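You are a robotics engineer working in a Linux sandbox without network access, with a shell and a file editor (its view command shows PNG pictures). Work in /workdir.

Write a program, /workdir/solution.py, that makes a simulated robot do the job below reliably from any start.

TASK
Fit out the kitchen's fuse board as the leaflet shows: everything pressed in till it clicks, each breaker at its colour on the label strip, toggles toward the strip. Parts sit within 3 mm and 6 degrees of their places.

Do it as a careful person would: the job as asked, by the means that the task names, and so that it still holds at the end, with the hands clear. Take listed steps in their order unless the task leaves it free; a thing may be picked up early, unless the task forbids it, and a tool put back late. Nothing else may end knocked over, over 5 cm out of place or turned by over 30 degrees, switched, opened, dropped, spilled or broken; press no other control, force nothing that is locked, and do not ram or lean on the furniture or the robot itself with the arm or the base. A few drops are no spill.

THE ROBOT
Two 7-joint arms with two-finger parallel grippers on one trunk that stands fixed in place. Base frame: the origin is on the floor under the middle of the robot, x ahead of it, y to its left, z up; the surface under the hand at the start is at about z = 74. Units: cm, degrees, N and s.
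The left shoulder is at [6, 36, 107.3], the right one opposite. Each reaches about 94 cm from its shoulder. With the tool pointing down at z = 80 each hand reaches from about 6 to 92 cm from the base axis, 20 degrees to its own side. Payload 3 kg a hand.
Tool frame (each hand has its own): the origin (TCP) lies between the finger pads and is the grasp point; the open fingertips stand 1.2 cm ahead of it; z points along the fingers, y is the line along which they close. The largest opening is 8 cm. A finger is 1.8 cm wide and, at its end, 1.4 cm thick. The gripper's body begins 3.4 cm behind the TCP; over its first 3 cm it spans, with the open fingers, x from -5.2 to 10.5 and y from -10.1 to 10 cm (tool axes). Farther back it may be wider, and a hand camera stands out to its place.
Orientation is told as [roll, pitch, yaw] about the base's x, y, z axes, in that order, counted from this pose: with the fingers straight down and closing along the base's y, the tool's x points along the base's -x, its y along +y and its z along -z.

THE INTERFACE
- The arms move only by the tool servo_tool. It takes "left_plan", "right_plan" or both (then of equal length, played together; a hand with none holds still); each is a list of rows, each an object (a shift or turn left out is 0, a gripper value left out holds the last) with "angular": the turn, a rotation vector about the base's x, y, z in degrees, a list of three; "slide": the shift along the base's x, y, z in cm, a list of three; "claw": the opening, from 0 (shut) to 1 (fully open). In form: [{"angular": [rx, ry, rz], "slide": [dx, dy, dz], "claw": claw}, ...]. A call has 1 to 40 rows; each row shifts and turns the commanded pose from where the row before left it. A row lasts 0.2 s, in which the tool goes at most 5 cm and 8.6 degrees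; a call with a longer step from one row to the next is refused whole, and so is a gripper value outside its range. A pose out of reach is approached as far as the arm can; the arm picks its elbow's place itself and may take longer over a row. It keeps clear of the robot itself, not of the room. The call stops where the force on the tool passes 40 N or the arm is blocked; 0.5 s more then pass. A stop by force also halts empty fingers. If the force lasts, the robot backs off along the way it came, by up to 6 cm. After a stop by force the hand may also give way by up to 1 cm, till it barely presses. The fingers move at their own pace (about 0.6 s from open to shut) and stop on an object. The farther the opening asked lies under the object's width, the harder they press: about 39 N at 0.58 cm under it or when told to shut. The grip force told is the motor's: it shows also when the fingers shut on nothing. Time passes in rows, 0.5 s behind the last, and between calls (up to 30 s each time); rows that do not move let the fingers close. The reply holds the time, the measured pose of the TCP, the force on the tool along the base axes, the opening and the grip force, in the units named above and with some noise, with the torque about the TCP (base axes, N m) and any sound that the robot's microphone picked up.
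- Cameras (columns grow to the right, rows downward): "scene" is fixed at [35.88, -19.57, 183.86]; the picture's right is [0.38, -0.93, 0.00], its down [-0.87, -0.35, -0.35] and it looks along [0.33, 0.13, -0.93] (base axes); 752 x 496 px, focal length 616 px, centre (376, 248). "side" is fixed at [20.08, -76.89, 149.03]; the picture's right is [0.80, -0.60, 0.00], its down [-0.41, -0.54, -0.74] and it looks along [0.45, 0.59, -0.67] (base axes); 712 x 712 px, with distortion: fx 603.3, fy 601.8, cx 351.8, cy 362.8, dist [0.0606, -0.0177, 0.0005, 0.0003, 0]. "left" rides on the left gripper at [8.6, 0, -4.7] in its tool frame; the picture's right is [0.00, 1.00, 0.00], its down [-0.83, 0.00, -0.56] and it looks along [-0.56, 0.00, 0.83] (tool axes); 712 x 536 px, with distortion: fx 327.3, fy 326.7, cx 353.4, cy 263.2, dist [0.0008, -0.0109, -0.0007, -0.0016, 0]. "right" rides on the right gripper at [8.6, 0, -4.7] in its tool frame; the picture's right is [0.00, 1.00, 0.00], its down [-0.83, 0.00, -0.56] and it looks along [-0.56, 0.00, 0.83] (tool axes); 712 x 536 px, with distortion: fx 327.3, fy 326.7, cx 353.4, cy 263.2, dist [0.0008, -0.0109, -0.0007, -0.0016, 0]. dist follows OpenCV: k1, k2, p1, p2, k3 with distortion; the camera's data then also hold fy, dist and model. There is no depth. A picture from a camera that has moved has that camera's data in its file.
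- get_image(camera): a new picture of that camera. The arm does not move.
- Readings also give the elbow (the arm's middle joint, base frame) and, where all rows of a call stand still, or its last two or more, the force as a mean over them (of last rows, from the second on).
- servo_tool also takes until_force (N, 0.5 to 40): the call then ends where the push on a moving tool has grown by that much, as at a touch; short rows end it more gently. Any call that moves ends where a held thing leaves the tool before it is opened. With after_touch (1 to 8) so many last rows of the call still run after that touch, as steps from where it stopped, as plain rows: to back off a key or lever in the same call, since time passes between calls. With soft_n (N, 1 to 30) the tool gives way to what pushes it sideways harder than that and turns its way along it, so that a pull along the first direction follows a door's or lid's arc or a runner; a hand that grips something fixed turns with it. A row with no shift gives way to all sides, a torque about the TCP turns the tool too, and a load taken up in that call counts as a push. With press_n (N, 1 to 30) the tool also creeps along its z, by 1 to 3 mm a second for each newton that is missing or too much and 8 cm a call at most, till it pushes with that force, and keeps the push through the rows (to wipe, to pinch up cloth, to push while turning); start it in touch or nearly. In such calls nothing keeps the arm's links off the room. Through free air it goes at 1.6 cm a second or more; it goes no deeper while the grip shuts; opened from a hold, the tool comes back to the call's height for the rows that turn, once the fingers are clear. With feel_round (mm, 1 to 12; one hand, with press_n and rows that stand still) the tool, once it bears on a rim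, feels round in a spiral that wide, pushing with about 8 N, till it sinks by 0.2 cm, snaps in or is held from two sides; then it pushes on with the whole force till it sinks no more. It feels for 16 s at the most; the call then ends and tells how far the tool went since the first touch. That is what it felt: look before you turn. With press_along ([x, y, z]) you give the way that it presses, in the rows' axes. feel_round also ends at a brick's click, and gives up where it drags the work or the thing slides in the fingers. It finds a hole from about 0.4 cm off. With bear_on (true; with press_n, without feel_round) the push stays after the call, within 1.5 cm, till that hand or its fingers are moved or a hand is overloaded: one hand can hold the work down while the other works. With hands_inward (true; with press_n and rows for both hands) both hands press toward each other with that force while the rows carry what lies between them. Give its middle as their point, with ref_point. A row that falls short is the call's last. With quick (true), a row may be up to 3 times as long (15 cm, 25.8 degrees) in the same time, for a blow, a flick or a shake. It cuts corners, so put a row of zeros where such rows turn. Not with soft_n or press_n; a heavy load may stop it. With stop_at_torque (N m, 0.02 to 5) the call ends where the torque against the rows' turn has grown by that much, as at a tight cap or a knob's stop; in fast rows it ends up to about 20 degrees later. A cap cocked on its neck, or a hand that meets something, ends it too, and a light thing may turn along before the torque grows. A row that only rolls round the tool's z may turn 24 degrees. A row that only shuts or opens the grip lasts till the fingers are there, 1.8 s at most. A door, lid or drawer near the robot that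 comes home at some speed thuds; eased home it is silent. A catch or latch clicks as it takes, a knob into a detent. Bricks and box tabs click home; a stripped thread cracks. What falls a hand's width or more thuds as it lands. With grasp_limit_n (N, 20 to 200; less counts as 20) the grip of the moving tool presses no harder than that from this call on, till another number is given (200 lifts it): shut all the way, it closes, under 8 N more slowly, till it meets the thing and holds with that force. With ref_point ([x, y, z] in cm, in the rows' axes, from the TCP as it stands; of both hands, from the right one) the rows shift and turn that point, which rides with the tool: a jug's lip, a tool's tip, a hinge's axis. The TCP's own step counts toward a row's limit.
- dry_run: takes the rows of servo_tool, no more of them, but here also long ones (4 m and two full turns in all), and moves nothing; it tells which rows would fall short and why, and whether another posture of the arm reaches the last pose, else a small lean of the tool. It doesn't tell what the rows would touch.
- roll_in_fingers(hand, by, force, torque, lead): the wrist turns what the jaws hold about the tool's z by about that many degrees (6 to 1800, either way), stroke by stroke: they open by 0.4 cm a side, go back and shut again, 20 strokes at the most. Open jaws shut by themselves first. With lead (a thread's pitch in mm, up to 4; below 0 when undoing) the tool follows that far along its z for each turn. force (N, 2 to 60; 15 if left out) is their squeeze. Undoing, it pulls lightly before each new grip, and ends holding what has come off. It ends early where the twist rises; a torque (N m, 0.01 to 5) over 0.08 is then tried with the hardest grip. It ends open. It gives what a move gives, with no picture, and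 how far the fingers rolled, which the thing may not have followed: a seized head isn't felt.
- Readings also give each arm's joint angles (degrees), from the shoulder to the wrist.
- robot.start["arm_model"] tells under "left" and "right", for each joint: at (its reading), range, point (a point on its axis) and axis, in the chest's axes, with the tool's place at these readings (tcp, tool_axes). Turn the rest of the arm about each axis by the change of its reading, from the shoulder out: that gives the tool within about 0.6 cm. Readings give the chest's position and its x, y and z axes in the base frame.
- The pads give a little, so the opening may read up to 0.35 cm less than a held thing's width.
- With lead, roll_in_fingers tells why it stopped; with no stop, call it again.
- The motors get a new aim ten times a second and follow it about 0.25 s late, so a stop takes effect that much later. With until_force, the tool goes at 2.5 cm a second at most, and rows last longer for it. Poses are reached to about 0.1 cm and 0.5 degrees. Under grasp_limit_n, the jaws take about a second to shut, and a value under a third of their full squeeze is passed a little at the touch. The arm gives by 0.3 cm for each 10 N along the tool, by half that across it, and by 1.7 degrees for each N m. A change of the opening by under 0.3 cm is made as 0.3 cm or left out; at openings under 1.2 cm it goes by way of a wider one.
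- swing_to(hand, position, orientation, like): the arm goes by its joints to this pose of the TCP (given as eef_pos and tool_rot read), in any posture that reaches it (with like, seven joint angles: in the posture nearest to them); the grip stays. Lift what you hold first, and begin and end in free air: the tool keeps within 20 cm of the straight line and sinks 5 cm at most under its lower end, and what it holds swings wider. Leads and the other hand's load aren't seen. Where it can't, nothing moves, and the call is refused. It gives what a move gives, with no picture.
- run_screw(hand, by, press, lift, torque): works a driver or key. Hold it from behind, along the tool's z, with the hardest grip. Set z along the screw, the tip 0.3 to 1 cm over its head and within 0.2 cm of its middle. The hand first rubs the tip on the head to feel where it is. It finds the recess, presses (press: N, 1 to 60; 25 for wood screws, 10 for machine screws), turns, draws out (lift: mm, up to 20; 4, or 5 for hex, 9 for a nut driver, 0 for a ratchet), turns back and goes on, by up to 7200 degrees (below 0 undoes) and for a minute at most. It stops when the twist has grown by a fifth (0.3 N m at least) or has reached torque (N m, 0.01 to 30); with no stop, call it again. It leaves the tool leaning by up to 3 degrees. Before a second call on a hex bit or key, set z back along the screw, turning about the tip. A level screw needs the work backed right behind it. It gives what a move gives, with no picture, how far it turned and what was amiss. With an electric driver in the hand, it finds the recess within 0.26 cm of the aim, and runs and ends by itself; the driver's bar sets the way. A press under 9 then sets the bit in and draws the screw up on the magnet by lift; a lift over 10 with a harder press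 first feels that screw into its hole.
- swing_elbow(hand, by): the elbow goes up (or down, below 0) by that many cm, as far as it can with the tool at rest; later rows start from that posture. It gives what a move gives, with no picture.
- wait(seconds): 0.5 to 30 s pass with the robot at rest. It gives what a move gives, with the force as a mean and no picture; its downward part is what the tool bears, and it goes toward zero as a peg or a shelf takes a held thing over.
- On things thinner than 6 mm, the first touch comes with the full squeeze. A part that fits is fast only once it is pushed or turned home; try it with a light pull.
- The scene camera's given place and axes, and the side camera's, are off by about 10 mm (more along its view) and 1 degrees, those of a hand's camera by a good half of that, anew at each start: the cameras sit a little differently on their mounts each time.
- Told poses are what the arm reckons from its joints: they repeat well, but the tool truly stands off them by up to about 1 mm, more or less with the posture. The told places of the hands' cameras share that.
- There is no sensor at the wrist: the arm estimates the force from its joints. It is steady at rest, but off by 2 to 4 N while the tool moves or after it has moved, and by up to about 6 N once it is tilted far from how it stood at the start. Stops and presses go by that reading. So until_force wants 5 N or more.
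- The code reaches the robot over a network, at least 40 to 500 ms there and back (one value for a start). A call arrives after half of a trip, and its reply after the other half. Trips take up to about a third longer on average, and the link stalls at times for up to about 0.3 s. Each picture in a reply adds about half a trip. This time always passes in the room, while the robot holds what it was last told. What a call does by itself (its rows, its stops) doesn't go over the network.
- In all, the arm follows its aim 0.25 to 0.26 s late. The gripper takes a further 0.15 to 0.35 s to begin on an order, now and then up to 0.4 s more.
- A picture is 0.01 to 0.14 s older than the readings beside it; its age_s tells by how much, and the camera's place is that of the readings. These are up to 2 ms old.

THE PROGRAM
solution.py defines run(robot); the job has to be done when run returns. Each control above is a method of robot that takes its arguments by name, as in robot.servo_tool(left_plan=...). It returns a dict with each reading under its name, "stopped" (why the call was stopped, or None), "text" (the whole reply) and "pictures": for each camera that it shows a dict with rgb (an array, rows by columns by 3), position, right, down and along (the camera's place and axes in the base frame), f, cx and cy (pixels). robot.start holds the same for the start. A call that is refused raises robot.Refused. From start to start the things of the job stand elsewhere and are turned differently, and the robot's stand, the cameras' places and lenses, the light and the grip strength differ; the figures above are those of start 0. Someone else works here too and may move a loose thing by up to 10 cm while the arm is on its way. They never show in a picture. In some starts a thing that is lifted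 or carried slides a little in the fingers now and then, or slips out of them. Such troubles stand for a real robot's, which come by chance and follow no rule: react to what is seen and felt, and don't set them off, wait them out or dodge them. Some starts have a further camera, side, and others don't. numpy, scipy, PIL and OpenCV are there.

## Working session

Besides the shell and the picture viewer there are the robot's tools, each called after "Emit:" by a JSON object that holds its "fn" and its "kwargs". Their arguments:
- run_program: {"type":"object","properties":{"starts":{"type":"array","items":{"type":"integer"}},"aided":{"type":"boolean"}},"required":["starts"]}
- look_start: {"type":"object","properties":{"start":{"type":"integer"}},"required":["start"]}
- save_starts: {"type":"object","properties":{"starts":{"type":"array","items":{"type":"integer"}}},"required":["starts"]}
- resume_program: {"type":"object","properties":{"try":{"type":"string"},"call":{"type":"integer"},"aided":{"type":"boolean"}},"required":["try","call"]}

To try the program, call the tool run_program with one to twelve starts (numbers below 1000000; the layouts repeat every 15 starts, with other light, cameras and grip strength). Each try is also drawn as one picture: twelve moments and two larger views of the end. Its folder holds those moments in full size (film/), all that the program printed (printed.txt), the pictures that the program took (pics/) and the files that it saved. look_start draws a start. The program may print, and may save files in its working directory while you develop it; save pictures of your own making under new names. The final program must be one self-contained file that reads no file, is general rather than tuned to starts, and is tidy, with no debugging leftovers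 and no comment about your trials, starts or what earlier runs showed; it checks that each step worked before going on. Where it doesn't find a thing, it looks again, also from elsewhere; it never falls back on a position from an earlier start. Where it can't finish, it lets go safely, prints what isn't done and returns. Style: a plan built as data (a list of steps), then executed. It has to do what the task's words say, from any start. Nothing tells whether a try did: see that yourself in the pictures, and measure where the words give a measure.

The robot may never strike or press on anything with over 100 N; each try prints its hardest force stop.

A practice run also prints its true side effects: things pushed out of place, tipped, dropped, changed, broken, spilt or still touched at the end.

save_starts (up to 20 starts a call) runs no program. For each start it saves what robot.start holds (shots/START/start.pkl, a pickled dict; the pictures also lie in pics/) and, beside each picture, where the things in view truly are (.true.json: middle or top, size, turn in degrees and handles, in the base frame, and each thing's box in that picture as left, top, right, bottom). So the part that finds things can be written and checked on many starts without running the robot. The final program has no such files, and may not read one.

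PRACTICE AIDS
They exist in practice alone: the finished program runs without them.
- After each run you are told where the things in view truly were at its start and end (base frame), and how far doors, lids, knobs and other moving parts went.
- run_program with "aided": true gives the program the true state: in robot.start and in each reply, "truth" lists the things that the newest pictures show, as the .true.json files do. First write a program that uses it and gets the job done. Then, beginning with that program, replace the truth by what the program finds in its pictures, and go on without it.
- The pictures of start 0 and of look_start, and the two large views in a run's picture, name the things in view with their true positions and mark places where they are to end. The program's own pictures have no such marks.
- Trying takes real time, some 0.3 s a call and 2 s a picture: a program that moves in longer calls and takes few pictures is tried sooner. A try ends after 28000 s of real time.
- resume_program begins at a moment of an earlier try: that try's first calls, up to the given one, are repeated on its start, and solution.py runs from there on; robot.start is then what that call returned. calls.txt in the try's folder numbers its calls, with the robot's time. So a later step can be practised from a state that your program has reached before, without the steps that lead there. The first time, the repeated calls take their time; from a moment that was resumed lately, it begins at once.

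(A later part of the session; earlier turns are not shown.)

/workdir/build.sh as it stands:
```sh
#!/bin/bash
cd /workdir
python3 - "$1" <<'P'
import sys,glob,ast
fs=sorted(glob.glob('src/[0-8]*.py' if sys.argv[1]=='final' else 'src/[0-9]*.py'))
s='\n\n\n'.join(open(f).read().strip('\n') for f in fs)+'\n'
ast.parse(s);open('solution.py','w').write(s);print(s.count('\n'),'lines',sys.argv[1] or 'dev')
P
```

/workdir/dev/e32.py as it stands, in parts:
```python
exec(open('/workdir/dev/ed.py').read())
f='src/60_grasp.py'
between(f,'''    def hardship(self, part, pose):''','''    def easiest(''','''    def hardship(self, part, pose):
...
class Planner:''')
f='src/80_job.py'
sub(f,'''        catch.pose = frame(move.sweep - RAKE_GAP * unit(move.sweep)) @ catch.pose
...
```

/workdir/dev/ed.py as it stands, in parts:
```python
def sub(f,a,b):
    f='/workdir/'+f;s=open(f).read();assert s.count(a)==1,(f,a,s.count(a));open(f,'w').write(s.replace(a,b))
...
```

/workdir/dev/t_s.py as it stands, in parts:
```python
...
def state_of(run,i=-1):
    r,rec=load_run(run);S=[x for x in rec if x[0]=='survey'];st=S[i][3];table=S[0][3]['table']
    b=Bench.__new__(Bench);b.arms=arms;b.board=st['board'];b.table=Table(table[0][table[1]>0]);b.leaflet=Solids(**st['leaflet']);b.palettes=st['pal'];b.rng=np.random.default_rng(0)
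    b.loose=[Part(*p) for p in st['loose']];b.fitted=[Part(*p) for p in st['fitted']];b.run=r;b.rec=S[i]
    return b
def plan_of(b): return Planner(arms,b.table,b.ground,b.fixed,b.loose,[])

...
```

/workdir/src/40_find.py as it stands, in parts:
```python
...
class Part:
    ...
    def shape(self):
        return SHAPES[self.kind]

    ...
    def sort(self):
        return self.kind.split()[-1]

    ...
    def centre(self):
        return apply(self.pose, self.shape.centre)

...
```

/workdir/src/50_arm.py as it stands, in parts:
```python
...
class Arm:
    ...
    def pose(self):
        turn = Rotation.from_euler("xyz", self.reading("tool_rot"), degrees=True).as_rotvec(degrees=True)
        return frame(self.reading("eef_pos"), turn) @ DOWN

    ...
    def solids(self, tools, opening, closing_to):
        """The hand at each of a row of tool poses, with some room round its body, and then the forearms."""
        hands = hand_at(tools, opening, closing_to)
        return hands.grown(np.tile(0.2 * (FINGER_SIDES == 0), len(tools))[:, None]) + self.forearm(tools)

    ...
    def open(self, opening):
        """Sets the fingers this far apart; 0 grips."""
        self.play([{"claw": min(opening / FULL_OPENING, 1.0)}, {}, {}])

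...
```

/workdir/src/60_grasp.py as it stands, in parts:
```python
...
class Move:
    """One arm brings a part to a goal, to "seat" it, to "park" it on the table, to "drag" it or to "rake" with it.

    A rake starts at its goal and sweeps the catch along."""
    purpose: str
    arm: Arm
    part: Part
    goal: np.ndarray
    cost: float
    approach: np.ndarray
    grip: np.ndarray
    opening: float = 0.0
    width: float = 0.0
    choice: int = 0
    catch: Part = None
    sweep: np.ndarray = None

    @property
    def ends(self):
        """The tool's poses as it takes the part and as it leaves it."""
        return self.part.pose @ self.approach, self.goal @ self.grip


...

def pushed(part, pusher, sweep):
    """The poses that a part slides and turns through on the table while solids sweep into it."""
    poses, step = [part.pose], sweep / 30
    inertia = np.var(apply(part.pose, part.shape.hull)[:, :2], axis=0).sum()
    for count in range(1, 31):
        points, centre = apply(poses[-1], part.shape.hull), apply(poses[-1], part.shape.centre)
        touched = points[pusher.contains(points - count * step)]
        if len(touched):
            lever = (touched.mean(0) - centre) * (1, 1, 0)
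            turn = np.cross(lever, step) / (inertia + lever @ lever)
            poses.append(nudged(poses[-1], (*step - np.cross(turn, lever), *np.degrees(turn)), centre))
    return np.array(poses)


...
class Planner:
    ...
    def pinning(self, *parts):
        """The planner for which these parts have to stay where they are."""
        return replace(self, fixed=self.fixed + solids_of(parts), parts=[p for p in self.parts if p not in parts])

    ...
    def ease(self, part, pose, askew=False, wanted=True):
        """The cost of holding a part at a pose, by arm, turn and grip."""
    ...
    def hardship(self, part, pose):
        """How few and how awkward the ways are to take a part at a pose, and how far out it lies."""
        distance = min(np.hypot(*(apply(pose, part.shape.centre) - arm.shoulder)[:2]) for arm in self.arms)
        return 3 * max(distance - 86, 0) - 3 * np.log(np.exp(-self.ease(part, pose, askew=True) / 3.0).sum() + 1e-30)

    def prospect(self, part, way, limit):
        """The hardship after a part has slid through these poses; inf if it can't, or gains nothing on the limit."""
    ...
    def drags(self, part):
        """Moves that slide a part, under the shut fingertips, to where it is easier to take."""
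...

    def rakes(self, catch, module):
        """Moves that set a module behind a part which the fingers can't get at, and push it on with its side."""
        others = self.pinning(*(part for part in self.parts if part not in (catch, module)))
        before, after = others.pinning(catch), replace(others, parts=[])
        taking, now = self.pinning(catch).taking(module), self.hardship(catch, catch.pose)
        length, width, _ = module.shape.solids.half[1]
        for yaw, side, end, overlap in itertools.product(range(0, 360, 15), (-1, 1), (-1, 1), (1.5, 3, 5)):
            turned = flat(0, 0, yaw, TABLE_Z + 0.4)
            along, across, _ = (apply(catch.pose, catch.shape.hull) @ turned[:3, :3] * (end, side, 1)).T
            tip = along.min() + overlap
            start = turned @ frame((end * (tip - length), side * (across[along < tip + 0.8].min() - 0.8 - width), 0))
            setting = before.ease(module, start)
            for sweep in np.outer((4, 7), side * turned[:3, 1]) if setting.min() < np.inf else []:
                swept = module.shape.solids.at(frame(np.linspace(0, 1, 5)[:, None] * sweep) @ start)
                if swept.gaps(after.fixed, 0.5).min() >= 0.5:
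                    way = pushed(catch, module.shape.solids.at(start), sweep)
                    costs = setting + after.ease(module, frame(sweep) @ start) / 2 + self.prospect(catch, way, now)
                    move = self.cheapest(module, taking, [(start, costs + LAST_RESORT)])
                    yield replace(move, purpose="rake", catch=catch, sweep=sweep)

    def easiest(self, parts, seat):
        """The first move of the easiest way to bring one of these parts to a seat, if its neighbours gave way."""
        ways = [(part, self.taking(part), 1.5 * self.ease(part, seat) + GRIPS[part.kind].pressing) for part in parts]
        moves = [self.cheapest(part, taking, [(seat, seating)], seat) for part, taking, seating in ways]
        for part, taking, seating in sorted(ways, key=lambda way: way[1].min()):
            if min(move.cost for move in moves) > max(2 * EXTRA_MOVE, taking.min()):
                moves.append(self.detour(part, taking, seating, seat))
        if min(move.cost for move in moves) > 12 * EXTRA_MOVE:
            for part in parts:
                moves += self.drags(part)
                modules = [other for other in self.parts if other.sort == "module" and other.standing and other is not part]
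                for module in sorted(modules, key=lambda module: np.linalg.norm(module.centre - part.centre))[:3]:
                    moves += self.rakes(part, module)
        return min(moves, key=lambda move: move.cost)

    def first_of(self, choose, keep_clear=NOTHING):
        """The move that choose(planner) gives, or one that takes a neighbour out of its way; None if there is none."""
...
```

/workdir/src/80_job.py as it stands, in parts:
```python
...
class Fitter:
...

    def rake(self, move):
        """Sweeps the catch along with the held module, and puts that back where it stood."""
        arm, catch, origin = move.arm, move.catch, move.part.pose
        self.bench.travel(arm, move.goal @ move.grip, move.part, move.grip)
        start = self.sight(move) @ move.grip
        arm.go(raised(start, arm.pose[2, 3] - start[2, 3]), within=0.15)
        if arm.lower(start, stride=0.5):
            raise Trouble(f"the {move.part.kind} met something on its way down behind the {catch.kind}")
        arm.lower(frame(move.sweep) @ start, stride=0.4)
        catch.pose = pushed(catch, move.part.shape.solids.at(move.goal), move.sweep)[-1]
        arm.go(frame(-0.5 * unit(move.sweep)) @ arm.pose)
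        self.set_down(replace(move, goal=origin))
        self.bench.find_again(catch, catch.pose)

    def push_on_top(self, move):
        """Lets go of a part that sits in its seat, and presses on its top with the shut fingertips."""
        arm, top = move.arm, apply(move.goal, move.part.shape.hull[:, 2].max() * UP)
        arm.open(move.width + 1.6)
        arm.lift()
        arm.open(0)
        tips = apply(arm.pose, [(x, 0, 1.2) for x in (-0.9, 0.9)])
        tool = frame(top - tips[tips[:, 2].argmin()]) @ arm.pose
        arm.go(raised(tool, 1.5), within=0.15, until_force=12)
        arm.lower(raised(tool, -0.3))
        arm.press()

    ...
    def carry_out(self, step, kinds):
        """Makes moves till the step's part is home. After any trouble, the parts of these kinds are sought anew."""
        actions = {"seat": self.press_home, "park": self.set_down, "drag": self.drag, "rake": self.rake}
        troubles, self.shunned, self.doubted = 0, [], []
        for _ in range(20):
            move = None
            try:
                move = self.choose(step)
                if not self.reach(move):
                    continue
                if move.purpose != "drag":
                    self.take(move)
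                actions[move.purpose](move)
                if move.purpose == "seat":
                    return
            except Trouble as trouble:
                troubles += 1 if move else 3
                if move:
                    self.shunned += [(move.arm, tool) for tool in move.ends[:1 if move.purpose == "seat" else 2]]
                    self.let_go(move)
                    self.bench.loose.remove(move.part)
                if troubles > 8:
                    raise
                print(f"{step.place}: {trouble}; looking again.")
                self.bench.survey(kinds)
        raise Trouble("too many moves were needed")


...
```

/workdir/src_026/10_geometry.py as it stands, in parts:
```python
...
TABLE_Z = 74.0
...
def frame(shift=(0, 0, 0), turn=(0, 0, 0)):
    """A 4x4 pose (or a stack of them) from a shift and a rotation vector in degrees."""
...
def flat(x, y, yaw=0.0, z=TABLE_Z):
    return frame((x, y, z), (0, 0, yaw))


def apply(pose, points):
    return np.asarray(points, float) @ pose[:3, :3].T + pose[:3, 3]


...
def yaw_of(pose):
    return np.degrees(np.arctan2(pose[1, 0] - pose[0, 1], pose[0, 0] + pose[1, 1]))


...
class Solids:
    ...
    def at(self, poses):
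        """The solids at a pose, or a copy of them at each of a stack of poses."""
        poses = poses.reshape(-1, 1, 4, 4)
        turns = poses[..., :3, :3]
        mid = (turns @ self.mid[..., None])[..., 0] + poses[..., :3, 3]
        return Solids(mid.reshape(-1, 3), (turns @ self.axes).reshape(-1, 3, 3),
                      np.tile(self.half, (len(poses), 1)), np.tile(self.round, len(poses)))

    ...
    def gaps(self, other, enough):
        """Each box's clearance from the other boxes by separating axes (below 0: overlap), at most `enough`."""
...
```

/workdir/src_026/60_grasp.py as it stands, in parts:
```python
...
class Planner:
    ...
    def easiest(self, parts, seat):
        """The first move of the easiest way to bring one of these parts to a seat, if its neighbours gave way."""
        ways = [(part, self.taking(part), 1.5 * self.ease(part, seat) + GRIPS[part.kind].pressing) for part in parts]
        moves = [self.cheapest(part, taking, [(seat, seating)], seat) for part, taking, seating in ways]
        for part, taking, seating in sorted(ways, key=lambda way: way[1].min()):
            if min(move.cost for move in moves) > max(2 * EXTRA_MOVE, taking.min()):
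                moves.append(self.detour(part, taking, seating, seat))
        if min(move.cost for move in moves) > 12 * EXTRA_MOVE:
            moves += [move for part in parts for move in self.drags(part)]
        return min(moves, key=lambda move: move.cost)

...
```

```bash
cd /workdir && cat src/10_geometry.py src/20_shapes.py; cat dev/t_rake.py dev/t_s.py
```

```text
import itertools
from contextlib import suppress
from dataclasses import dataclass, replace

import cv2
import numpy as np
from scipy import ndimage
from scipy.spatial.transform import Rotation

# ---------------------------------------------------------------- geometry

TABLE_Z = 74.0
UP = np.array([0.0, 0.0, 1.0])
CORNERS = np.array(list(itertools.product((-1.0, 1.0), repeat=3)))
BOX_EDGES = [(a, b) for a, b in itertools.combinations(CORNERS, 2) if (a != b).sum() == 1]


def frame(shift=(0, 0, 0), turn=(0, 0, 0)):
    """A 4x4 pose (or a stack of them) from a shift and a rotation vector in degrees."""
    shift, turn = np.broadcast_arrays(np.asarray(shift, float), np.asarray(turn, float))
    pose = np.tile(np.eye(4), shift.shape[:-1] + (1, 1))
    pose[..., :3, :3] = Rotation.from_rotvec(np.radians(turn).reshape(-1, 3)).as_matrix().reshape(turn.shape + (3,))
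    pose[..., :3, 3] = shift
    return pose


def flat(x, y, yaw=0.0, z=TABLE_Z):
    return frame((x, y, z), (0, 0, yaw))


def apply(pose, points):
    return np.asarray(points, float) @ pose[:3, :3].T + pose[:3, 3]


def nudged(pose, change, pivot=None):
    """The pose shifted by change[:3] and turned by change[3:] about a point, in base axes."""
    pivot = pose[:3, 3] if pivot is None else pivot
    change = np.asarray(change, float)
    return frame(pivot + change[..., :3], change[..., 3:]) @ frame(-pivot) @ pose


def raised(pose, height):
    return frame(height * UP) @ pose


def turn_between(start, end):
    return np.degrees(Rotation.from_matrix(end[:3, :3] @ start[:3, :3].T).as_rotvec())


def yaw_of(pose):
    return np.degrees(np.arctan2(pose[1, 0] - pose[0, 1], pose[0, 0] + pose[1, 1]))


def unit(vectors):
    return vectors / np.maximum(np.linalg.norm(vectors, axis=-1, keepdims=True), 1e-9)


@dataclass
class Solids:
    """Oriented boxes; one marked round is the cylinder inside its box."""
    mid: np.ndarray
    axes: np.ndarray
    half: np.ndarray
    round: np.ndarray

    @staticmethod
    def of(spans, round_ones=False):
        """From rows of (x0, x1, y0, y1, z0, z1)."""
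        spans = np.array(spans, float).reshape(-1, 3, 2)
        return Solids(spans.mean(2), np.tile(np.eye(3), (len(spans), 1, 1)),
                      abs(spans[..., 1] - spans[..., 0]) / 2, np.full(len(spans), round_ones))

    def __add__(self, other):
        return Solids(*(np.concatenate(pair) for pair in zip(vars(self).values(), vars(other).values())))

    def __len__(self):
        return len(self.mid)

    def __getitem__(self, which):
        return Solids(*(values[which] for values in vars(self).values()))

    def at(self, poses):
        """The solids at a pose, or a copy of them at each of a stack of poses."""
        poses = poses.reshape(-1, 1, 4, 4)
        turns = poses[..., :3, :3]
        mid = (turns @ self.mid[..., None])[..., 0] + poses[..., :3, 3]
        return Solids(mid.reshape(-1, 3), (turns @ self.axes).reshape(-1, 3, 3),
                      np.tile(self.half, (len(poses), 1)), np.tile(self.round, len(poses)))

    def grown(self, margin):
        return Solids(self.mid, self.axes, np.maximum(self.half + margin, 1e-3), self.round)

    def corners(self):
        return (self.mid[:, None] + (CORNERS * self.half[:, None]) @ self.axes.transpose(0, 2, 1)).reshape(-1, 3)

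    def contains(self, points):
        local = (points[None] - self.mid[:, None]) @ self.axes / self.half[:, None]
        outside_round = self.round[:, None] & (np.hypot(local[..., 0], local[..., 1]) > 1)
        return ((abs(local) < 1).all(2) & ~outside_round).any(0)

    def entry(self, origin, rays):
        """For each solid and ray, the multiple of the ray at which it enters (inf if it misses)."""
        start = (origin - self.mid)[:, None] @ self.axes
        along = rays @ self.axes + 1e-9
        middle, spread = -start / along, self.half[:, None] / abs(along)
        near, far = (middle - spread).max(2), (middle + spread).min(2)
        for i in np.flatnonzero(self.round):
            p, d = start[i, 0, :2], along[i, :, :2]
            a, b = (d * d).sum(1), d @ p
            root = np.sqrt(np.maximum(b * b - a * (p @ p - self.half[i, 0] ** 2), 0))
            near[i], far[i] = np.maximum(near[i], (-b - root) / a), np.minimum(far[i], (root - b) / a)
        return np.where((near < far) & (far > 0), near, np.inf)

    def hides(self, origin, points):
        return (self.entry(origin, points - origin) < 1).any(0)

    def gaps(self, other, enough):
        """Each box's clearance from the other boxes by separating axes (below 0: overlap), at most `enough`."""
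        if len(self) > 2000:
            return np.concatenate([self[first:first + 2000].gaps(other, enough) for first in range(0, len(self), 2000)])
        extent = [(abs(s.axes) * s.half[:, None]).sum(2) for s in (self, other)]
        offset = other.mid[None] - self.mid[:, None]
        i, j = np.nonzero((abs(offset) < extent[0][:, None] + extent[1][None] + enough).all(2))
        a, b = self.axes[i].transpose(0, 2, 1), other.axes[j].transpose(0, 2, 1)
        lines = unit(np.concatenate([a, b, np.cross(a[:, :, None], b[:, None]).reshape(-1, 9, 3)], 1))
        reach = sum((abs(lines @ s.axes[k]) * s.half[k][:, None]).sum(2) for s, k in ((self, i), (other, j)))
        apart = abs((lines * offset[i, j][:, None]).sum(2)) - reach
        gaps = np.full(len(self), float(enough))
        np.minimum.at(gaps, i, np.where(abs(lines).sum(2) > 0.5, apart, -np.inf).max(1))
        return gaps


NOTHING = Solids.of([])

# ------------------------------------------------------------------ shapes
# Every shape has x toward the back of the board, y to the left and z up, as it is when fitted.

MATERIALS = ("wood", "grey", "black", "red", "orange", "green", "blue", "purple", "brass")
WOOD = MATERIALS.index("wood")
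PITCH = 1.8
RAIL_X, RIB_X, HOLE_X, STRIP_X = -3.5, 3.6, 8.2, -8.65
ROW_YS = (10, 0, -10)  # of the holes and of the ribs, from left to right
FLOOR, RIM = 1.55, 4.0


def line(start, end, facing=(0, 0, 0), also_facing=(0, 0, 0), count=None):
    """Outline samples, as rows of point, tangent and two directions that the eye must lie toward."""
    start, end = np.array(start, float), np.array(end, float)
    count = count or round(np.clip(np.linalg.norm(end - start) / 0.2, 2, 10))
    points = start + (end - start) * (np.arange(count)[:, None] + 0.5) / count
    return np.stack(np.broadcast_arrays(points, unit(end - start), facing, also_facing), 1)


def circle(centre, radius, outward=0, upward=0, count=32):
    angle = np.arange(count) * 2 * np.pi / count
    out = np.c_[np.cos(angle), np.sin(angle), np.zeros(count)]
    return np.stack(np.broadcast_arrays(np.add(centre, radius * out), np.cross(UP, out), outward * out, upward * UP), 1)


def flanks(radius, bottom, top):
    """The upright lines that bound a cylinder, for each side that it can be seen from."""
    out = circle(0, 1, count=24)[:, 0]
    return [line(radius * unit(a + b) + bottom * UP, radius * unit(a + b) + top * UP, side * a, -side * b, 4)
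            for a, b in zip(out, np.roll(out, 1, 0)) for side in (1, -1)]


def creases_of(mid, half, is_round):
    """Sparse samples of a solid's edges, as rows of point, tangent and the normals of the faces that meet there."""
    if is_round:
        return [circle(mid + side * half * UP, half[0], 1, side, 16) for side in (1, -1)]
    return [line(mid + a * half, mid + b * half, *np.diag(a)[a == b], count=round(half[a != b][0] * 2 + 0.1) or 1)
            for a, b in BOX_EDGES]


def skin_of(mid, half, is_round, spacing):
    """Surface samples, as rows of point and of normal times area."""
    rows = []
    for axis, side in itertools.product([2] if is_round else range(3), (-1, 1)):
        counts = np.maximum(1, np.round(2 * half / spacing)).astype(int)
        counts[axis] = 1
        grid = (2 * np.indices(counts).reshape(3, -1).T + 1) / counts - 1
        grid[:, axis] = side
        area = 4 * half.prod() / half[axis] / len(grid)
        rows += [(mid + g * half, side * area * np.eye(3)[axis])
                 for g in grid if not is_round or np.hypot(*g[:2]) < 1]
    if is_round:
        count = round(2 * np.pi * half[0] / spacing)
        rows += [(point, out * 4 * np.pi * half[0] * half[2] / count)
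                 for point, _, out, _ in circle(mid, half[0], 1, count=count)]
    return np.array(rows)


class Shape:
    """Solids with a material each. The thing is told by the first material, whose middle is its anchor."""

    def __init__(self, blocks, outline=None, marks=(), round_ones=False, spacing=0.75):
        self.solids = Solids.of([block[1:] for block in blocks], round_ones)
        self.materials = np.array([MATERIALS.index(block[0]) for block in blocks])
        self.core, corners = self.solids.grown(-0.04), self.solids.corners()
        self.centre = (corners.min(0) + corners.max(0)) / 2
        each = list(zip(self.solids.mid, self.solids.half, self.solids.round))
        outline = outline or [line(mid + a * half, mid + b * half) for mid, half, _ in each for a, b in BOX_EDGES]
        edges = np.concatenate(outline)
        self.outline = np.concatenate([edges, *marks])
        creases = np.concatenate([crease for solid in each for crease in creases_of(*solid)])
        beside = 0.05 * (creases[:, 2] - creases[:, 3])
        buried = self.solids.contains(creases[:, 0] + beside) | self.solids.contains(creases[:, 0] - beside)
        self.creases = creases[~buried]
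        skins = [skin_of(*solid, np.minimum(spacing, 1.5 * np.median(solid[1]))) for solid in each]
        skins = [s[~self.solids.contains(s[:, 0] + 0.05 * unit(s[:, 1]))] for s in skins]
        self.skin = np.concatenate(skins)
        self.hull = np.r_[self.skin[::2, 0], edges[::2, 0]]
        self.skin_materials = np.repeat(self.materials, [len(s) for s in skins])
        self.anchor = self.skin[self.skin_materials == self.materials[0], 0].mean(0)
        self.skin[self.skin_materials == MATERIALS.index("brass"), 1] *= (0.3, 0.3, 0)  # its top looks much like wood


def module_shape(colour, units):
    side = units * PITCH / 2 - 0.05
    blocks = [("grey" if colour == "white" else colour, -2.23, 2.23, -side, side, 4.62, 6.6),
              ("grey", -4.07, 4.07, -side, side, 0.42, 4.62),
              ("grey", -4.07, -1.8, -side, side, 0, 0.42),
              ("grey", 1.8, 4.07, -side, side, 0, 0.42)]
    if colour != "white":
        blocks.append(("grey" if units > 1 else "black", -1.48, -0.74, 0.25 - side, side - 0.25, 6.6, 7.27))
    shape = Shape(blocks)
    shape.outline[:, 0, 2] = shape.outline[:, 0, 2].clip(0.13)  # its feet are rounded
    return shape


def bar_shape(colour):
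    screws = [circle((0, 0.9 * i, 2.72), 0.24, count=8) for i in range(-3, 4)]
    return Shape([(colour, -0.69, 0.69, -3.47, 3.47, 0, 1.87), ("brass", -0.37, 0.37, -3.26, 3.26, 1.87, 2.5)],
                 marks=screws, spacing=(0.35, 0.8, 0.6))


def grommet_shape():
    outline = [circle(1.65 * UP, 1.48, -side, side, 48) for side in (1, -1)]
    outline += [circle(0.7 * UP, 1.47, side, side, 48) for side in (1, -1)]
    outline += [circle(0.08 * UP, 0.95, 1), circle(0.08 * UP, 0.95, -1, -1)]
    marks = [circle(1.76 * UP, 0.79, count=16), *flanks(1.48, 0.8, 1.55), *flanks(0.95, 0.1, 0.7)]
    return Shape([("black", -1.48, 1.48, -1.48, 1.48, 0.7, 1.65), ("black", -0.95, 0.95, -0.95, 0.95, 0, 0.7)],
                 outline, marks, round_ones=True, spacing=0.45)


def board_shape():
    blocks = [("grey", -11, 11, -17, 17, 1.16, FLOOR),
              ("grey", -11, -8.36, -17, 17, FLOOR, RIM + 0.1),
              ("grey", 10.75, 11, -17, 17, FLOOR, RIM),
              ("grey", RAIL_X - 1.75, RAIL_X + 1.75, -14.46, 14.46, FLOOR, 2.3)]
    outline = []
    for s in (-1, 1):
        blocks += [("grey", -11, 11, s * 16.75, s * 17, FLOOR, RIM),
                   ("grey", RAIL_X - 2.2, RAIL_X + 2.2, s * 14.46, s * 15.24, FLOOR, RIM + 0.05),
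                   ("wood", -12.5, 12.5, s * 13, s * 16, 0, 1.16)]
        for height, facing in ((RIM, -s), (1.16, s)):
            outline += [line((s * 11, -17, height), (s * 11, 17, height), (facing, 0, 0), count=42),
                        line((-11, s * 17, height), (11, s * 17, height), (0, facing, 0), count=37)]
        outline += [line((RAIL_X + s * 1.71, -14, 2.3), (RAIL_X + s * 1.71, 14, 2.3), (-s, 0, 0), count=35),
                    line((STRIP_X + s * 0.285, -14.4, RIM + 0.1), (STRIP_X + s * 0.285, 14.4, RIM + 0.1), count=32)]
    for y in ROW_YS:
        blocks.append(("grey", RIB_X - 0.2, RIB_X + 0.2, y - 2, y + 2, FLOOR, 2.15))
        outline.append(circle((HOLE_X, y, FLOOR), 1.0, 1))
        outline += [line((RIB_X - 0.15, end, 1.95), (RIB_X + 0.15, end, 1.95), count=3) for end in (y - 2.02, y + 2.02)]
    shape = Shape(blocks, outline, spacing=3.0)
    shape.outline[:, 0, 2] -= 0.06  # its edges are rounded
    shape.core.mid = shape.core.mid - 0.06 * UP
    return shape


def hand_at(tools, opening, closing_to=None):
    """The hand's solids at each tool pose. With closing_to, the fingers also fill their way to that opening."""
    hands = HAND.at(tools)
    closing_to = opening if closing_to is None else closing_to
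    middle, travel = (np.broadcast_to(opening + sign * closing_to, tools.shape[:-2]).ravel() for sign in (1, -1))
    hands.mid += hands.axes[..., 1] * np.outer(middle / 4, FINGER_SIDES).reshape(-1, 1)
    hands.half[:, 1] += np.outer(travel / 4, abs(FINGER_SIDES)).ravel()
    return hands


# In the tool frame: three pieces of each shut finger, then the body, its upper part, the camera and the wrist.
FINGER = ((0.9, 0, 1.4, -0.9, 1.2), (1.0, 0.8, 2.0, -2.1, -0.9), (1.05, 0.6, 2.7, -3.4, -2.1))
HAND = Solids.of([(-x, x, side * inner, side * outer, z0, z1) for x, inner, outer, z0, z1 in FINGER for side in (-1, 1)]
                 + [(-2.2, 2.2, -10.1, 10.1, -6.4, -3.4), (-2.6, 2.6, -10.3, 10.3, -10.5, -5.6),
                    (-5.2, 10.8, -1.7, 1.7, -10.5, -5.0), (-4.8, 4.8, -4.8, 4.8, -26, -9.5)])
FINGER_SIDES = np.sign(HAND.mid[:, 1])
MODULE_UNITS = {"red": 2, "black": 2, "purple": 1, "blue": 1, "orange": 1, "green": 1, "white": 1}
SHAPES = {f"{colour} module": module_shape(colour, units) for colour, units in MODULE_UNITS.items()}
SHAPES.update({f"{colour} bar": bar_shape(colour) for colour in ("green", "blue")})
SHAPES["grommet"] = grommet_shape()
BOARD = board_shape()
# What looks unlike the rest of the tray: its label strip, its end stops and its holes.
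BOARD_MARKINGS = (Solids.of([(STRIP_X - 0.3, STRIP_X + 0.3, -15, 15, RIM, RIM + 0.1)]
                            + [(RAIL_X - 2.2, RAIL_X + 2.2, s * 14.46, s * 15.24, FLOOR, RIM) for s in (-1, 1)])
                  + Solids.of([(HOLE_X - 1, HOLE_X + 1, y - 1, y + 1, 1.16, FLOOR) for y in ROW_YS], True)).grown(0.15)
LEAFLET = Shape([("grey", 0, 0.3, -21, 21, 0, 31.5)], spacing=2.0)
LEAFLET_FOOT = Solids.of([(0.5, 20, -21, 21, 0, 0.5)])
LEAFLET_LEAN = frame(turn=(0, 28, 0))

exec(open('/workdir/dev/t_s.py').read())
def play(b,k,seat):
    for it in range(8):
        t=time.time();m=plan_of(b).next_move(k,b.board@seat)
        if m is None: print('  NONE t%.0f'%(time.time()-t));return
        print(desc(m,k),'' if m.sweep is None else 'sweep%s'%m.sweep[:2].round(1),'t%.0f'%(time.time()-t),flush=True)
        if m.purpose=='rake': m.catch.pose=pushed(m.catch,m.part.shape.solids.at(m.goal),m.sweep)[-1];print('    ->',m.catch.centre.round(1),round(yaw_of(m.catch.pose)))
        elif m.part.kind==k and m.purpose!='drag': return
        else: m.part.pose=m.goal if m.purpose!='park' else come_to_rest(m.part.shape,m.goal)
if __name__=='__main__':
  for i in (2,3):
    b=state_of('026_start89',i);print(i,[(p.centre,yaw_of(p.pose)) for p in b.loose if p.kind=='green bar']);play(b,'green bar',steps()[3][1])
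NOX=1
exec(open('/workdir/dev/t_x.py').read())
def state_of(run,i=-1):
    r,rec=load_run(run);S=[x for x in rec if x[0]=='survey'];st=S[i][3];table=S[0][3]['table']
    b=Bench.__new__(Bench);b.arms=arms;b.board=st['board'];b.table=Table(table[0][table[1]>0]);b.leaflet=Solids(**st['leaflet']);b.palettes=st['pal'];b.rng=np.random.default_rng(0)
    b.loose=[Part(*p) for p in st['loose']];b.fitted=[Part(*p) for p in st['fitted']];b.run=r;b.rec=S[i]
    return b
def plan_of(b): return Planner(arms,b.table,b.ground,b.fixed,b.loose,[])

def play_step(b,k,seat,lim=-1):
    for it in range(10):
        t=time.time();m=plan_of(b).next_move(k,b.board@seat)
        if m is None: print('  NONE');return 99
        if m.cost>lim: print(desc(m,k),'t%.0f'%(time.time()-t),flush=True)
        m.part.pose=m.goal if m.purpose!='park' else come_to_rest(m.part.shape,m.goal)
        if m.purpose=='seat': b.loose.remove(m.part);b.fitted.append(m.part);return it+1
```

```bash
cd /workdir && export OMP_NUM_THREADS=1 && nproc && free -g | head -2 && ./build.sh && cat dev/t_x.py && cat > dev/t_rake2.py <<'E'
exec(open('/workdir/dev/t_s.py').read())
import collections
b=state_of('026_start89',3)
P=plan_of(b)
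catch=[p for p in b.loose if p.kind=='green bar'][0]
print(catch.centre,yaw_of(catch.pose),np.round(catch.pose[:3,:3],2))
print([ (a.side,a.shoulder) for a in arms])
mods=[o for o in P.parts if o.sort=='module' and o.standing]
mods.sort(key=lambda m:np.linalg.norm(m.centre-catch.centre))
self=P
for module in mods[:3]:
    c=collections.Counter()
    others = self.pinning(*(part for part in self.parts if part not in (catch, module)))
    before, after = others.pinning(catch), replace(others, parts=[])
    taking, now = self.pinning(catch).taking(module), self.hardship(catch, catch.pose)
    print(module.kind,module.centre.round(1),taking.min(),now)
    length, width, _ = module.shape.solids.half[1]
    for yaw, side, end, overlap in itertools.product(range(0, 360, 15), (-1, 1), (-1, 1), (1.5, 3, 5)):
        turned = flat(0, 0, yaw, TABLE_Z + 0.4)
        along, across, _ = (apply(catch.pose, catch.shape.hull) @ turned[:3, :3] * (end, side, 1)).T
        tip = along.min() + overlap
        start = turned @ frame((end * (tip - length), side * (across[along < tip + 0.8].min() - 0.8 - width), 0))
        setting = before.ease(module, start)
        if setting.min()==np.inf: c['setting']+=1;continue
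        for sweep in np.outer((4, 7), side * turned[:3, 1]):
            swept = module.shape.solids.at(frame(np.linspace(0, 1, 5)[:, None] * sweep) @ start)
            if swept.gaps(after.fixed, 0.5).min() < 0.5: c['swept']+=1;continue
            way = pushed(catch, module.shape.solids.at(start), sweep)
            e=after.ease(module, frame(sweep) @ start)
            pr=self.prospect(catch,way,now)
            print(yaw,side,end,overlap,'start',start[:2,3].round(1),'sweep',sweep[:2].round(1),'set %.1f end %.1f'%(setting.min(),e.min()),'->',apply(way[-1],catch.shape.centre)[:2].round(1),round(yaw_of(way[-1])),'hard %.1f'%self.hardship(catch,way[-1]),pr)
    print(c)
    break
E
timeout 550 python3 dev/t_rake2.py | cut -c1-170 | head -70
```

```text
1
               total        used        free      shared  buff/cache   available
Mem:               3           0           3           0           0           3
1942 lines dev
NOMAIN=1
exec(open('/workdir/dev/t_plan.py').read())
def why(pl,p,N=8):
    g=GRIPS[p.kind];T=g.at(p.pose,True);print(p.kind,p.centre,yaw_of(p.pose))
    for a in arms:
        st=a.stretch(T);tw=a.bearing(T)[2]
        ok=np.isfinite(g.costs)&np.isfinite(a.strain(T))&(abs(T[...,2,1])<.7)
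        if not ok.any(): continue
        idx=np.argwhere(ok);h=hand_at(T[ok],g.openings[ok],np.broadcast_to(g.widths,ok.shape)[ok]);h=h.grown(np.tile(0.2*(FINGER_SIDES==0),ok.sum())[:,None]);fa=a.forearm(T[ok])
        G=lambda o:np.c_[h.gaps(o,3).reshape(ok.sum(),-1),fa.gaps(o,3)]
        gr,fx,al=G(pl.ground),G(pl.fixed),G(solids_of(q for q in pl.parts if q is not p))
        good=np.flatnonzero(gr.min(1)>=.08);print(a.side,ok.sum(),len(good))
        for k in good[np.argsort(-(np.minimum(fx.min(1),.5)+.1*np.minimum(al.min(1),.5))[good])][:N]:
            i,j=idx[k];print('  ',i,'w%.2f tilt %.0f st %.1f twist %.0f'%(g.widths[j],tilt_of(T[i,j]),st[i,j],tw[i,j]),g.tools[0,j,:3,3].round(1),'fixed %.1f (box %d) loose %.1f (box %d)'%(fx[k].min(),fx[k].argmin(),al[k].min(),al[k].argmin()))
if 'NOX' not in globals():
    parts=[Part(k,p) for k,p in F[44][0]];pl=planner(44,parts,[])
    why(pl,[q for q in parts if q.kind=='green bar'][0])
    for q in parts:
        if q.kind=='blue bar': print(q.centre,pl.taking(q).min(),pl.taking(q,*parts).min())
[ 95.842 -33.204  74.798] -12.801988050551497 [[ 0.02  0.22 -0.98]
 [-0.01  0.98  0.22]
 [ 1.    0.    0.03]]
[('right', array([  6. , -36. , 107.3])), ('left', array([  6. ,  36. , 107.3]))]
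white module [ 75.8 -49.9  77.3] 0.0005933338 218.88922750640774
0 1 1 1.5 start [ 91.3 -38.5] sweep [0. 4.] set 1.3 end 1.6 -> [ 96.2 -30.2] -18 hard 220.3 inf
0 1 1 3 start [ 92.8 -38.5] sweep [0. 4.] set 1.9 end 2.9 -> [ 95.6 -30. ] -9 hard 218.7 inf
0 1 1 3 start [ 92.8 -38.5] sweep [0. 7.] set 1.9 end 2.9 -> [ 95.4 -27. ] -5 hard 218.7 inf
0 1 1 5 start [ 94.8 -38.5] sweep [0. 4.] set 3.7 end inf -> [ 95.7 -30. ] -10 hard 218.8 inf
0 1 1 5 start [ 94.8 -38.5] sweep [0. 7.] set 3.7 end inf -> [ 95.4 -27. ] -6 hard 218.8 inf
15 1 1 1.5 start [ 92.2 -39.7] sweep [-1.   3.9] set 1.8 end 1.3 -> [ 95.9 -30.7] -26 hard 219.5 inf
15 1 1 3 start [ 93.6 -39.3] sweep [-1.   3.9] set 2.7 end 1.8 -> [ 95.4 -30.1] -19 hard 218.0 inf
15 1 1 5 start [ 95.6 -38.8] sweep [-1.   3.9] set 5.8 end 3.5 -> [ 95.4 -30.1] -19 hard 218.1 inf
15 1 1 5 start [ 95.6 -38.8] sweep [-1.8  6.8] set 5.8 end 3.7 -> [ 95.3 -27.1] -29 hard 218.3 inf
30 -1 1 1.5 start [ 90.  -34.4] sweep [ 2.  -3.5] set 1.1 end 2.0 -> [ 96.6 -34.9] 11 hard 221.2 inf
30 -1 1 1.5 start [ 90.  -34.4] sweep [ 3.5 -6.1] set 1.1 end 3.5 -> [ 97.5 -37.2] 36 hard 223.9 inf
30 1 1 1.5 start [ 93.4 -40.4] sweep [-2.   3.5] set 3.5 end 1.7 -> [ 95.4 -30.7] -31 hard 218.0 inf
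30 1 1 1.5 start [ 93.4 -40.4] sweep [-3.5  6.1] set 3.5 end 1.1 -> [ 95.4 -28.8] -57 hard 218.2 inf
30 1 1 3 start [ 94.7 -39.7] sweep [-2.   3.5] set 5.6 end 2.4 -> [ 95.3 -30.5] -29 hard 217.6 inf
30 1 1 3 start [ 94.7 -39.7] sweep [-3.5  6.1] set 5.6 end 1.5 -> [ 95.1 -28.3] -53 hard 217.7 inf
45 -1 1 1.5 start [ 90.  -35.8] sweep [ 2.8 -2.8] set 1.6 end 5.0 -> [ 96.8 -34.5] 14 hard 221.8 inf
45 -1 1 1.5 start [ 90.  -35.8] sweep [ 4.9 -4.9] set 1.6 end inf -> [ 98.2 -36.5] 41 hard 225.8 inf
45 -1 1 3 start [ 90.6 -34.3] sweep [ 2.8 -2.8] set 1.9 end 6.2 -> [ 98.2 -35.2] -2 hard 225.8 inf
45 -1 1 3 start [ 90.6 -34.3] sweep [ 4.9 -4.9] set 1.9 end inf -> [100.4 -37.1] 14 hard 232.5 inf
45 -1 1 5 start [ 90.9 -31.8] sweep [ 2.8 -2.8] set 2.0 end 6.4 -> [ 96.9 -35.3] -31 hard 222.1 inf
45 -1 1 5 start [ 90.9 -31.8] sweep [ 4.9 -4.9] set 2.0 end inf -> [ 98.5 -37.3] -44 hard 226.8 inf
60 -1 1 1.5 start [ 90.6 -37.2] sweep [ 3.5 -2. ] set 6.1 end inf -> [ 97.4 -34. ] 18 hard 223.4 inf
60 -1 1 1.5 start [ 90.6 -37.2] sweep [ 6.1 -3.5] set 6.1 end inf -> [ 99.  -35.6] 46 hard 228.1 inf
60 -1 1 3 start [ 91.  -35.7] sweep [ 3.5 -2. ] set 6.9 end inf -> [ 98.1 -34.2] 10 hard 225.5 inf
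60 -1 1 3 start [ 91.  -35.7] sweep [ 6.1 -3.5] set 6.9 end inf -> [100.4 -35.3] 34 hard 232.5 inf
60 -1 1 5 start [ 91.5 -33.6] sweep [ 3.5 -2. ] set 8.0 end inf -> [ 97.9 -34.9] -30 hard 225.0 inf
60 -1 1 5 start [ 91.5 -33.6] sweep [ 6.1 -3.5] set 8.0 end inf -> [100.6 -36.4] -29 hard 232.9 inf
75 -1 1 1.5 start [ 91.5 -38.3] sweep [ 3.9 -1. ] set 1.3 end 3.7 -> [ 97.5 -33.4] 20 hard 223.8 inf
75 -1 1 1.5 start [ 91.5 -38.3] sweep [ 6.8 -1.8] set 1.3 end inf -> [ 99.2 -34.2] 51 hard 228.8 inf
75 -1 1 3 start [ 91.8 -36.9] sweep [ 3.9 -1. ] set 3.6 end inf -> [ 98.6 -33.5] 10 hard 227.0 inf
75 -1 1 3 start [ 91.8 -36.9] sweep [ 6.8 -1.8] set 3.6 end inf -> [100.9 -33.9] 37 hard 234.1 inf
75 -1 1 5 start [ 92.3 -34.9] sweep [ 3.9 -1. ] set 3.6 end inf -> [ 98.9 -34. ] -13 hard 228.1 inf
75 -1 1 5 start [ 92.3 -34.9] sweep [ 6.8 -1.8] set 3.6 end inf -> [101.9 -34.8] -13 hard 237.0 inf
90 -1 1 1.5 start [ 92.3 -39.4] sweep [ 4. -0.] set 1.4 end 5.2 -> [ 97.3 -32.6] 18 hard 223.5 inf
90 -1 1 1.5 start [ 92.3 -39.4] sweep [ 7. -0.] set 1.4 end inf -> [ 98.7 -32.9] 49 hard 227.4 inf
90 -1 1 3 start [ 92.3 -37.9] sweep [ 4. -0.] set 1.4 end 5.1 -> [ 97.7 -32.6] 18 hard 224.4 inf
90 -1 1 3 start [ 92.3 -37.9] sweep [ 7. -0.] set 1.4 end inf -> [ 99.7 -32.4] 48 hard 230.6 inf
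90 -1 1 5 start [ 92.3 -35.9] sweep [ 4. -0.] set 1.4 end inf -> [ 98.4 -32.8] 4 hard 226.7 inf
90 -1 1 5 start [ 92.3 -35.9] sweep [ 7. -0.] set 1.4 end inf -> [101.5 -32.7] 7 hard 235.8 inf
105 -1 1 1.5 start [ 93.3 -40.3] sweep [3.9 1. ] set 2.0 end inf -> [ 97.4 -31.8] 14 hard 223.9 inf
105 -1 1 1.5 start [ 93.3 -40.3] sweep [6.8 1.8] set 2.0 end inf -> [ 98.6 -31.3] 45 hard 227.4 inf
105 -1 1 3 start [ 92.9 -38.9] sweep [3.9 1. ] set 1.8 end 8.1 -> [ 97.5 -31.8] 13 hard 224.1 inf
105 -1 1 3 start [ 92.9 -38.9] sweep [6.8 1.8] set 1.8 end inf -> [ 99.2 -30.9] 44 hard 229.1 inf
105 -1 1 5 start [ 92.4 -36.9] sweep [3.9 1. ] set 1.5 end 5.4 -> [ 97.5 -31.8] 13 hard 224.1 inf
105 -1 1 5 start [ 92.4 -36.9] sweep [6.8 1.8] set 1.5 end inf -> [100.4 -30.9] 21 hard 232.8 inf
120 -1 1 1.5 start [ 94.7 -40.8] sweep [3.5 2. ] set 4.2 end inf -> [ 97.1 -31.5] 9 hard 222.8 inf
120 -1 1 1.5 start [ 94.7 -40.8] sweep [6.1 3.5] set 4.2 end inf -> [ 98.  -30.2] 39 hard 225.8 inf
120 -1 1 3 start [ 93.9 -39.5] sweep [3.5 2. ] set 3.1 end inf -> [ 97.6 -31.1] 6 hard 224.3 inf
120 -1 1 3 start [ 93.9 -39.5] sweep [6.1 3.5] set 3.1 end inf -> [ 98.7 -29.5] 33 hard 228.2 inf
120 -1 1 5 start [ 92.9 -37.7] sweep [3.5 2. ] set 2.2 end 8.7 -> [ 97.6 -31.1] 6 hard 224.3 inf
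120 -1 1 5 start [ 92.9 -37.7] sweep [6.1 3.5] set 2.2 end inf -> [ 98.8 -29.5] 32 hard 228.3 inf
135 -1 1 5 start [ 93.7 -38.2] sweep [2.8 2.8] set 5.6 end inf -> [ 97.6 -30.7] -4 hard 224.5 inf
135 -1 1 5 start [ 93.7 -38.2] sweep [4.9 4.9] set 5.6 end inf -> [ 99.  -28.2] 11 hard 229.1 inf
165 -1 -1 3 start [ 92.1 -37.5] sweep [1.  3.9] set 2.3 end inf -> [ 96.5 -30.1] -9 hard 221.2 inf
165 -1 -1 3 start [ 92.1 -37.5] sweep [1.8 6.8] set 2.3 end inf -> [ 97.2 -27.1] -7 hard 224.0 inf
165 -1 -1 5 start [ 94.1 -38.1] sweep [1.  3.9] set 3.7 end inf -> [ 96.4 -30.1] -9 hard 221.1 inf
165 -1 -1 5 start [ 94.1 -38.1] sweep [1.8 6.8] set 3.7 end inf -> [ 97.1 -27.1] -7 hard 224.0 inf
165 -1 1 5 start [ 95.  -38.3] sweep [1.  3.9] set 4.9 end inf -> [ 96.5 -30.1] -9 hard 221.2 inf
165 -1 1 5 start [ 95.  -38.3] sweep [1.8 6.8] set 4.9 end inf -> [ 97.2 -27.1] -8 hard 224.0 inf
180 -1 -1 1.5 start [ 91.3 -38.5] sweep [0. 4.] set 1.3 end 1.6 -> [ 96.2 -30.2] -18 hard 220.3 inf
180 -1 -1 3 start [ 92.8 -38.5] sweep [0. 4.] set 1.9 end 2.9 -> [ 95.6 -30. ] -9 hard 218.7 inf
180 -1 -1 3 start [ 92.8 -38.5] sweep [0. 7.] set 1.9 end 2.9 -> [ 95.4 -27. ] -5 hard 218.7 inf
180 -1 -1 5 start [ 94.8 -38.5] sweep [0. 4.] set 3.7 end inf -> [ 95.7 -30. ] -10 hard 218.8 inf
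180 -1 -1 5 start [ 94.8 -38.5] sweep [0. 7.] set 3.7 end inf -> [ 95.4 -27. ] -6 hard 218.8 inf
195 -1 -1 1.5 start [ 92.2 -39.7] sweep [-1.   3.9] set 1.8 end 1.3 -> [ 95.9 -30.7] -26 hard 219.5 inf
```

```bash
cd /workdir && export OMP_NUM_THREADS=1 && cp -r src src_rake && cat dev/ed.py && python3 - <<'E'
exec(open('dev/ed.py').read())
g='src/60_grasp.py'
sub(g,'''    """One arm brings a part to a goal, to "seat" it, to "park" it on the table, to "drag" it or to "rake" with it.

    A rake starts at its goal and sweeps the catch along."""
''','''    """One arm brings a part to a goal: to "seat" it, to "park" it on the table or to "drag" it there."""
''')
sub(g,'''    catch: Part = None
    sweep: np.ndarray = None
''','')
s=open(g).read()
a=s.index('def pushed(');b=s.index('@dataclass\nclass Planner');s=s[:a]+s[b:]
a=s.index('    def rakes(');b=s.index('    def easiest(');s=s[:a]+s[b:]
a=s.index('            for part in parts:\n                moves += self.drags');b=s.index('        return min(moves, key=lambda move: move.cost)\n\n    def first_of')
s=s[:a]+'            moves += [move for part in parts for move in self.drags(part)]\n'+s[b:]
open(g,'w').write(s)
j='src/80_job.py'
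s=open(j).read()
a=s.index('    def rake(');b=s.index('    def push_on_top(');s=s[:a]+s[b:]
s=s.replace(', "rake": self.rake}','}')
open(j,'w').write(s)
E
grep -n -i "rake\|sweep\|catch\|pushed" src/*.py; awk 'length>120{print FILENAME": "FNR}' src/*.py; ./build.sh; diff <(cat src_026/[0-8]*.py) <(cat src/[0-8]*.py)
```

```text
def sub(f,a,b):
    f='/workdir/'+f;s=open(f).read();assert s.count(a)==1,(f,a,s.count(a));open(f,'w').write(s.replace(a,b))
def between(f,a,b,new):
    f='/workdir/'+f;s=open(f).read();assert s.count(a)==1,(f,a);i=s.index(a);j=s.index(b,i) if b else len(s);open(f,'w').write(s[:i]+new+s[j:])
src/70_bench.py:183:        """Sees how a part has come to lie that was pushed to about this pose."""
src/70_bench.py:188:            raise Trouble(f"the {part.kind} is not where it was pushed")
src/90_debug.py: 21
src/90_debug.py: 22
src/90_debug.py: 31
src/90_debug.py: 33
src/90_debug.py: 38
src/90_debug.py: 40
src/90_debug.py: 46
src/90_debug.py: 52
src/90_debug.py: 57
src/90_debug.py: 63
src/90_debug.py: 72
src/90_debug.py: 79
src/90_debug.py: 86
1886 lines dev
1013c1013,1014
<         """Presses straight down, yielding sideways, and then harder if nothing has clicked."""
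---
>         """Presses straight down with a firm grip, yielding sideways, and then harder if nothing has clicked."""
>         self.open(0)
1035a1037
> LAST_RESORT = 10 * EXTRA_MOVE  # the cost of sliding a part about
1112c1114
<     """One arm brings a part to a goal. The purpose is to "seat" it, to "park" it on the table or to "drag" it."""
---
>     """One arm brings a part to a goal: to "seat" it, to "park" it on the table or to "drag" it there."""
1260,1263c1262,1274
<     def drags(self, part):
<         """Moves that slide a part, under the shut fingertips, to where there are more ways to take it."""
<         def hardship(pose):
<             return -3 * np.log(np.exp(-self.ease(part, pose, askew=True) / 3.0).sum() + 1e-30)
---
>     def hardship(self, part, pose):
>         """How few and how awkward the ways are to take a part at a pose, and how far out it lies."""
>         distance = min(np.hypot(*(apply(pose, part.shape.centre) - arm.shoulder)[:2]) for arm in self.arms)
>         return 3 * max(distance - 86, 0) - 3 * np.log(np.exp(-self.ease(part, pose, askew=True) / 3.0).sum() + 1e-30)
> 
>     def prospect(self, part, way, limit):
>         """The hardship after a part has slid through these poses; inf if it can't, or gains nothing on the limit."""
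>         free = part.shape.solids.grown(-0.2).at(way).gaps(self.obstacles(part), 0).min() >= 0
>         if free and self.table.margin(apply(way[-1], part.shape.centre)) > 4:
>             hardship = self.hardship(part, way[-1])
>             if hardship < limit - 1:
>                 return hardship
>         return np.inf
1264a1276,1277
>     def drags(self, part):
>         """Moves that slide a part, under the shut fingertips, to where it is easier to take."""
1265a1279
>         slimness = np.ptp(tops[:, 2]) / np.ptp(part.shape.hull, axis=0)
1272c1286
<         shut, now = np.zeros(len(tools)), hardship(part.pose)
---
>         shut, now = np.zeros(len(tools)), self.hardship(part, part.pose)
1276,1282c1290,1296
<         for length, angle in itertools.product((2.5, 5), np.radians(np.arange(0, 360, 45))):
<             way = frame(np.linspace(0.5, length, 10)[:, None] * (np.cos(angle), np.sin(angle), 0))
<             on_top = self.table.margin(apply(way[-1], part.centre)) > 4
<             if on_top and part.shape.solids.grown(-0.2).at(way @ part.pose).gaps(self.obstacles(part), 0).min() >= 0:
<                 goal = way[-1] @ part.pose
<                 then = hardship(goal)
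<                 costs = touching + self.rate(part, way[-1] @ tools, shut, shut) / 2 + then + length / 2
---
>         for length, angle in itertools.product((2.5, 5, 7.5), np.radians(np.arange(0, 360, 15))):
>             ahead = np.array([np.cos(angle), np.sin(angle), 0])
>             way = frame(np.linspace(0.5, length, 10)[:, None] * ahead)
>             then = self.prospect(part, way @ part.pose, now)
>             if then < np.inf:
>                 tipping = max((slimness * abs(ahead @ part.pose[:3, :3])).max() - 0.6, 0)
>                 costs = touching + self.rate(part, way[-1] @ tools, shut, shut) / 2 + then + length / 2 + 40 * tipping
1284,1286c1298,1299
<                 grip = np.linalg.inv(part.pose) @ tools[touch]
<                 if then < now - 1:
<                     yield Move("drag", self.arms[arm], part, goal, costs.min() + 10 * EXTRA_MOVE, grip, grip)
---
>                 grip, cost = np.linalg.inv(part.pose) @ tools[touch], costs.min() + LAST_RESORT
>                 yield Move("drag", self.arms[arm], part, way[-1] @ part.pose, cost, grip, grip)
1537c1550
<         view, blockers = self.look(arm), self.things(part)
---
>         view, blockers, fits = self.look(arm), self.things(part), []
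1541,1547c1554,1562
<             pose, share = refine(part.shape, start, [view], blockers, spread, (0.5, 0.35, 0.25, 0.15, 0.15))
<             if share > 0.7:
<                 part.pose = pose
<                 if part.has_toggle and toggle_lead(part, [view], blockers) < -0.15:
<                     part.pose = pose @ HALF_TURN
<                 return True
<         return False
---
>             fits.append(refine(part.shape, start, [view], blockers, spread, (0.5, 0.35, 0.25, 0.15, 0.15)))
>             if fits[-1][1] > 0.7:
>                 break
>         pose, share = max(fits, key=lambda fit: fit[1])
>         if share < 0.58:
>             return False
>         reverse = part.has_toggle and toggle_lead(Part(part.kind, pose), [view], blockers) < -0.15
>         part.pose = pose @ HALF_TURN if reverse else pose
>         return True
1642a1658
>         arm.open(arm.reading("opening") - 0.3)  # jaws that drive on would shoot a slipping part away
1654a1671,1672
>         if not move.arm.holding:
>             raise Trouble("the part left the fingers")
1730a1749
>         actions = {"seat": self.press_home, "park": self.set_down, "drag": self.drag}
1738,1741c1757,1759
<                 if move.purpose == "drag":
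<                     self.drag(move)
<                     continue
<                 self.take(move)
---
>                 if move.purpose != "drag":
>                     self.take(move)
>                 actions[move.purpose](move)
1743,1744c1761
<                     return self.press_home(move)
<                 self.set_down(move)
---
>                     return
```

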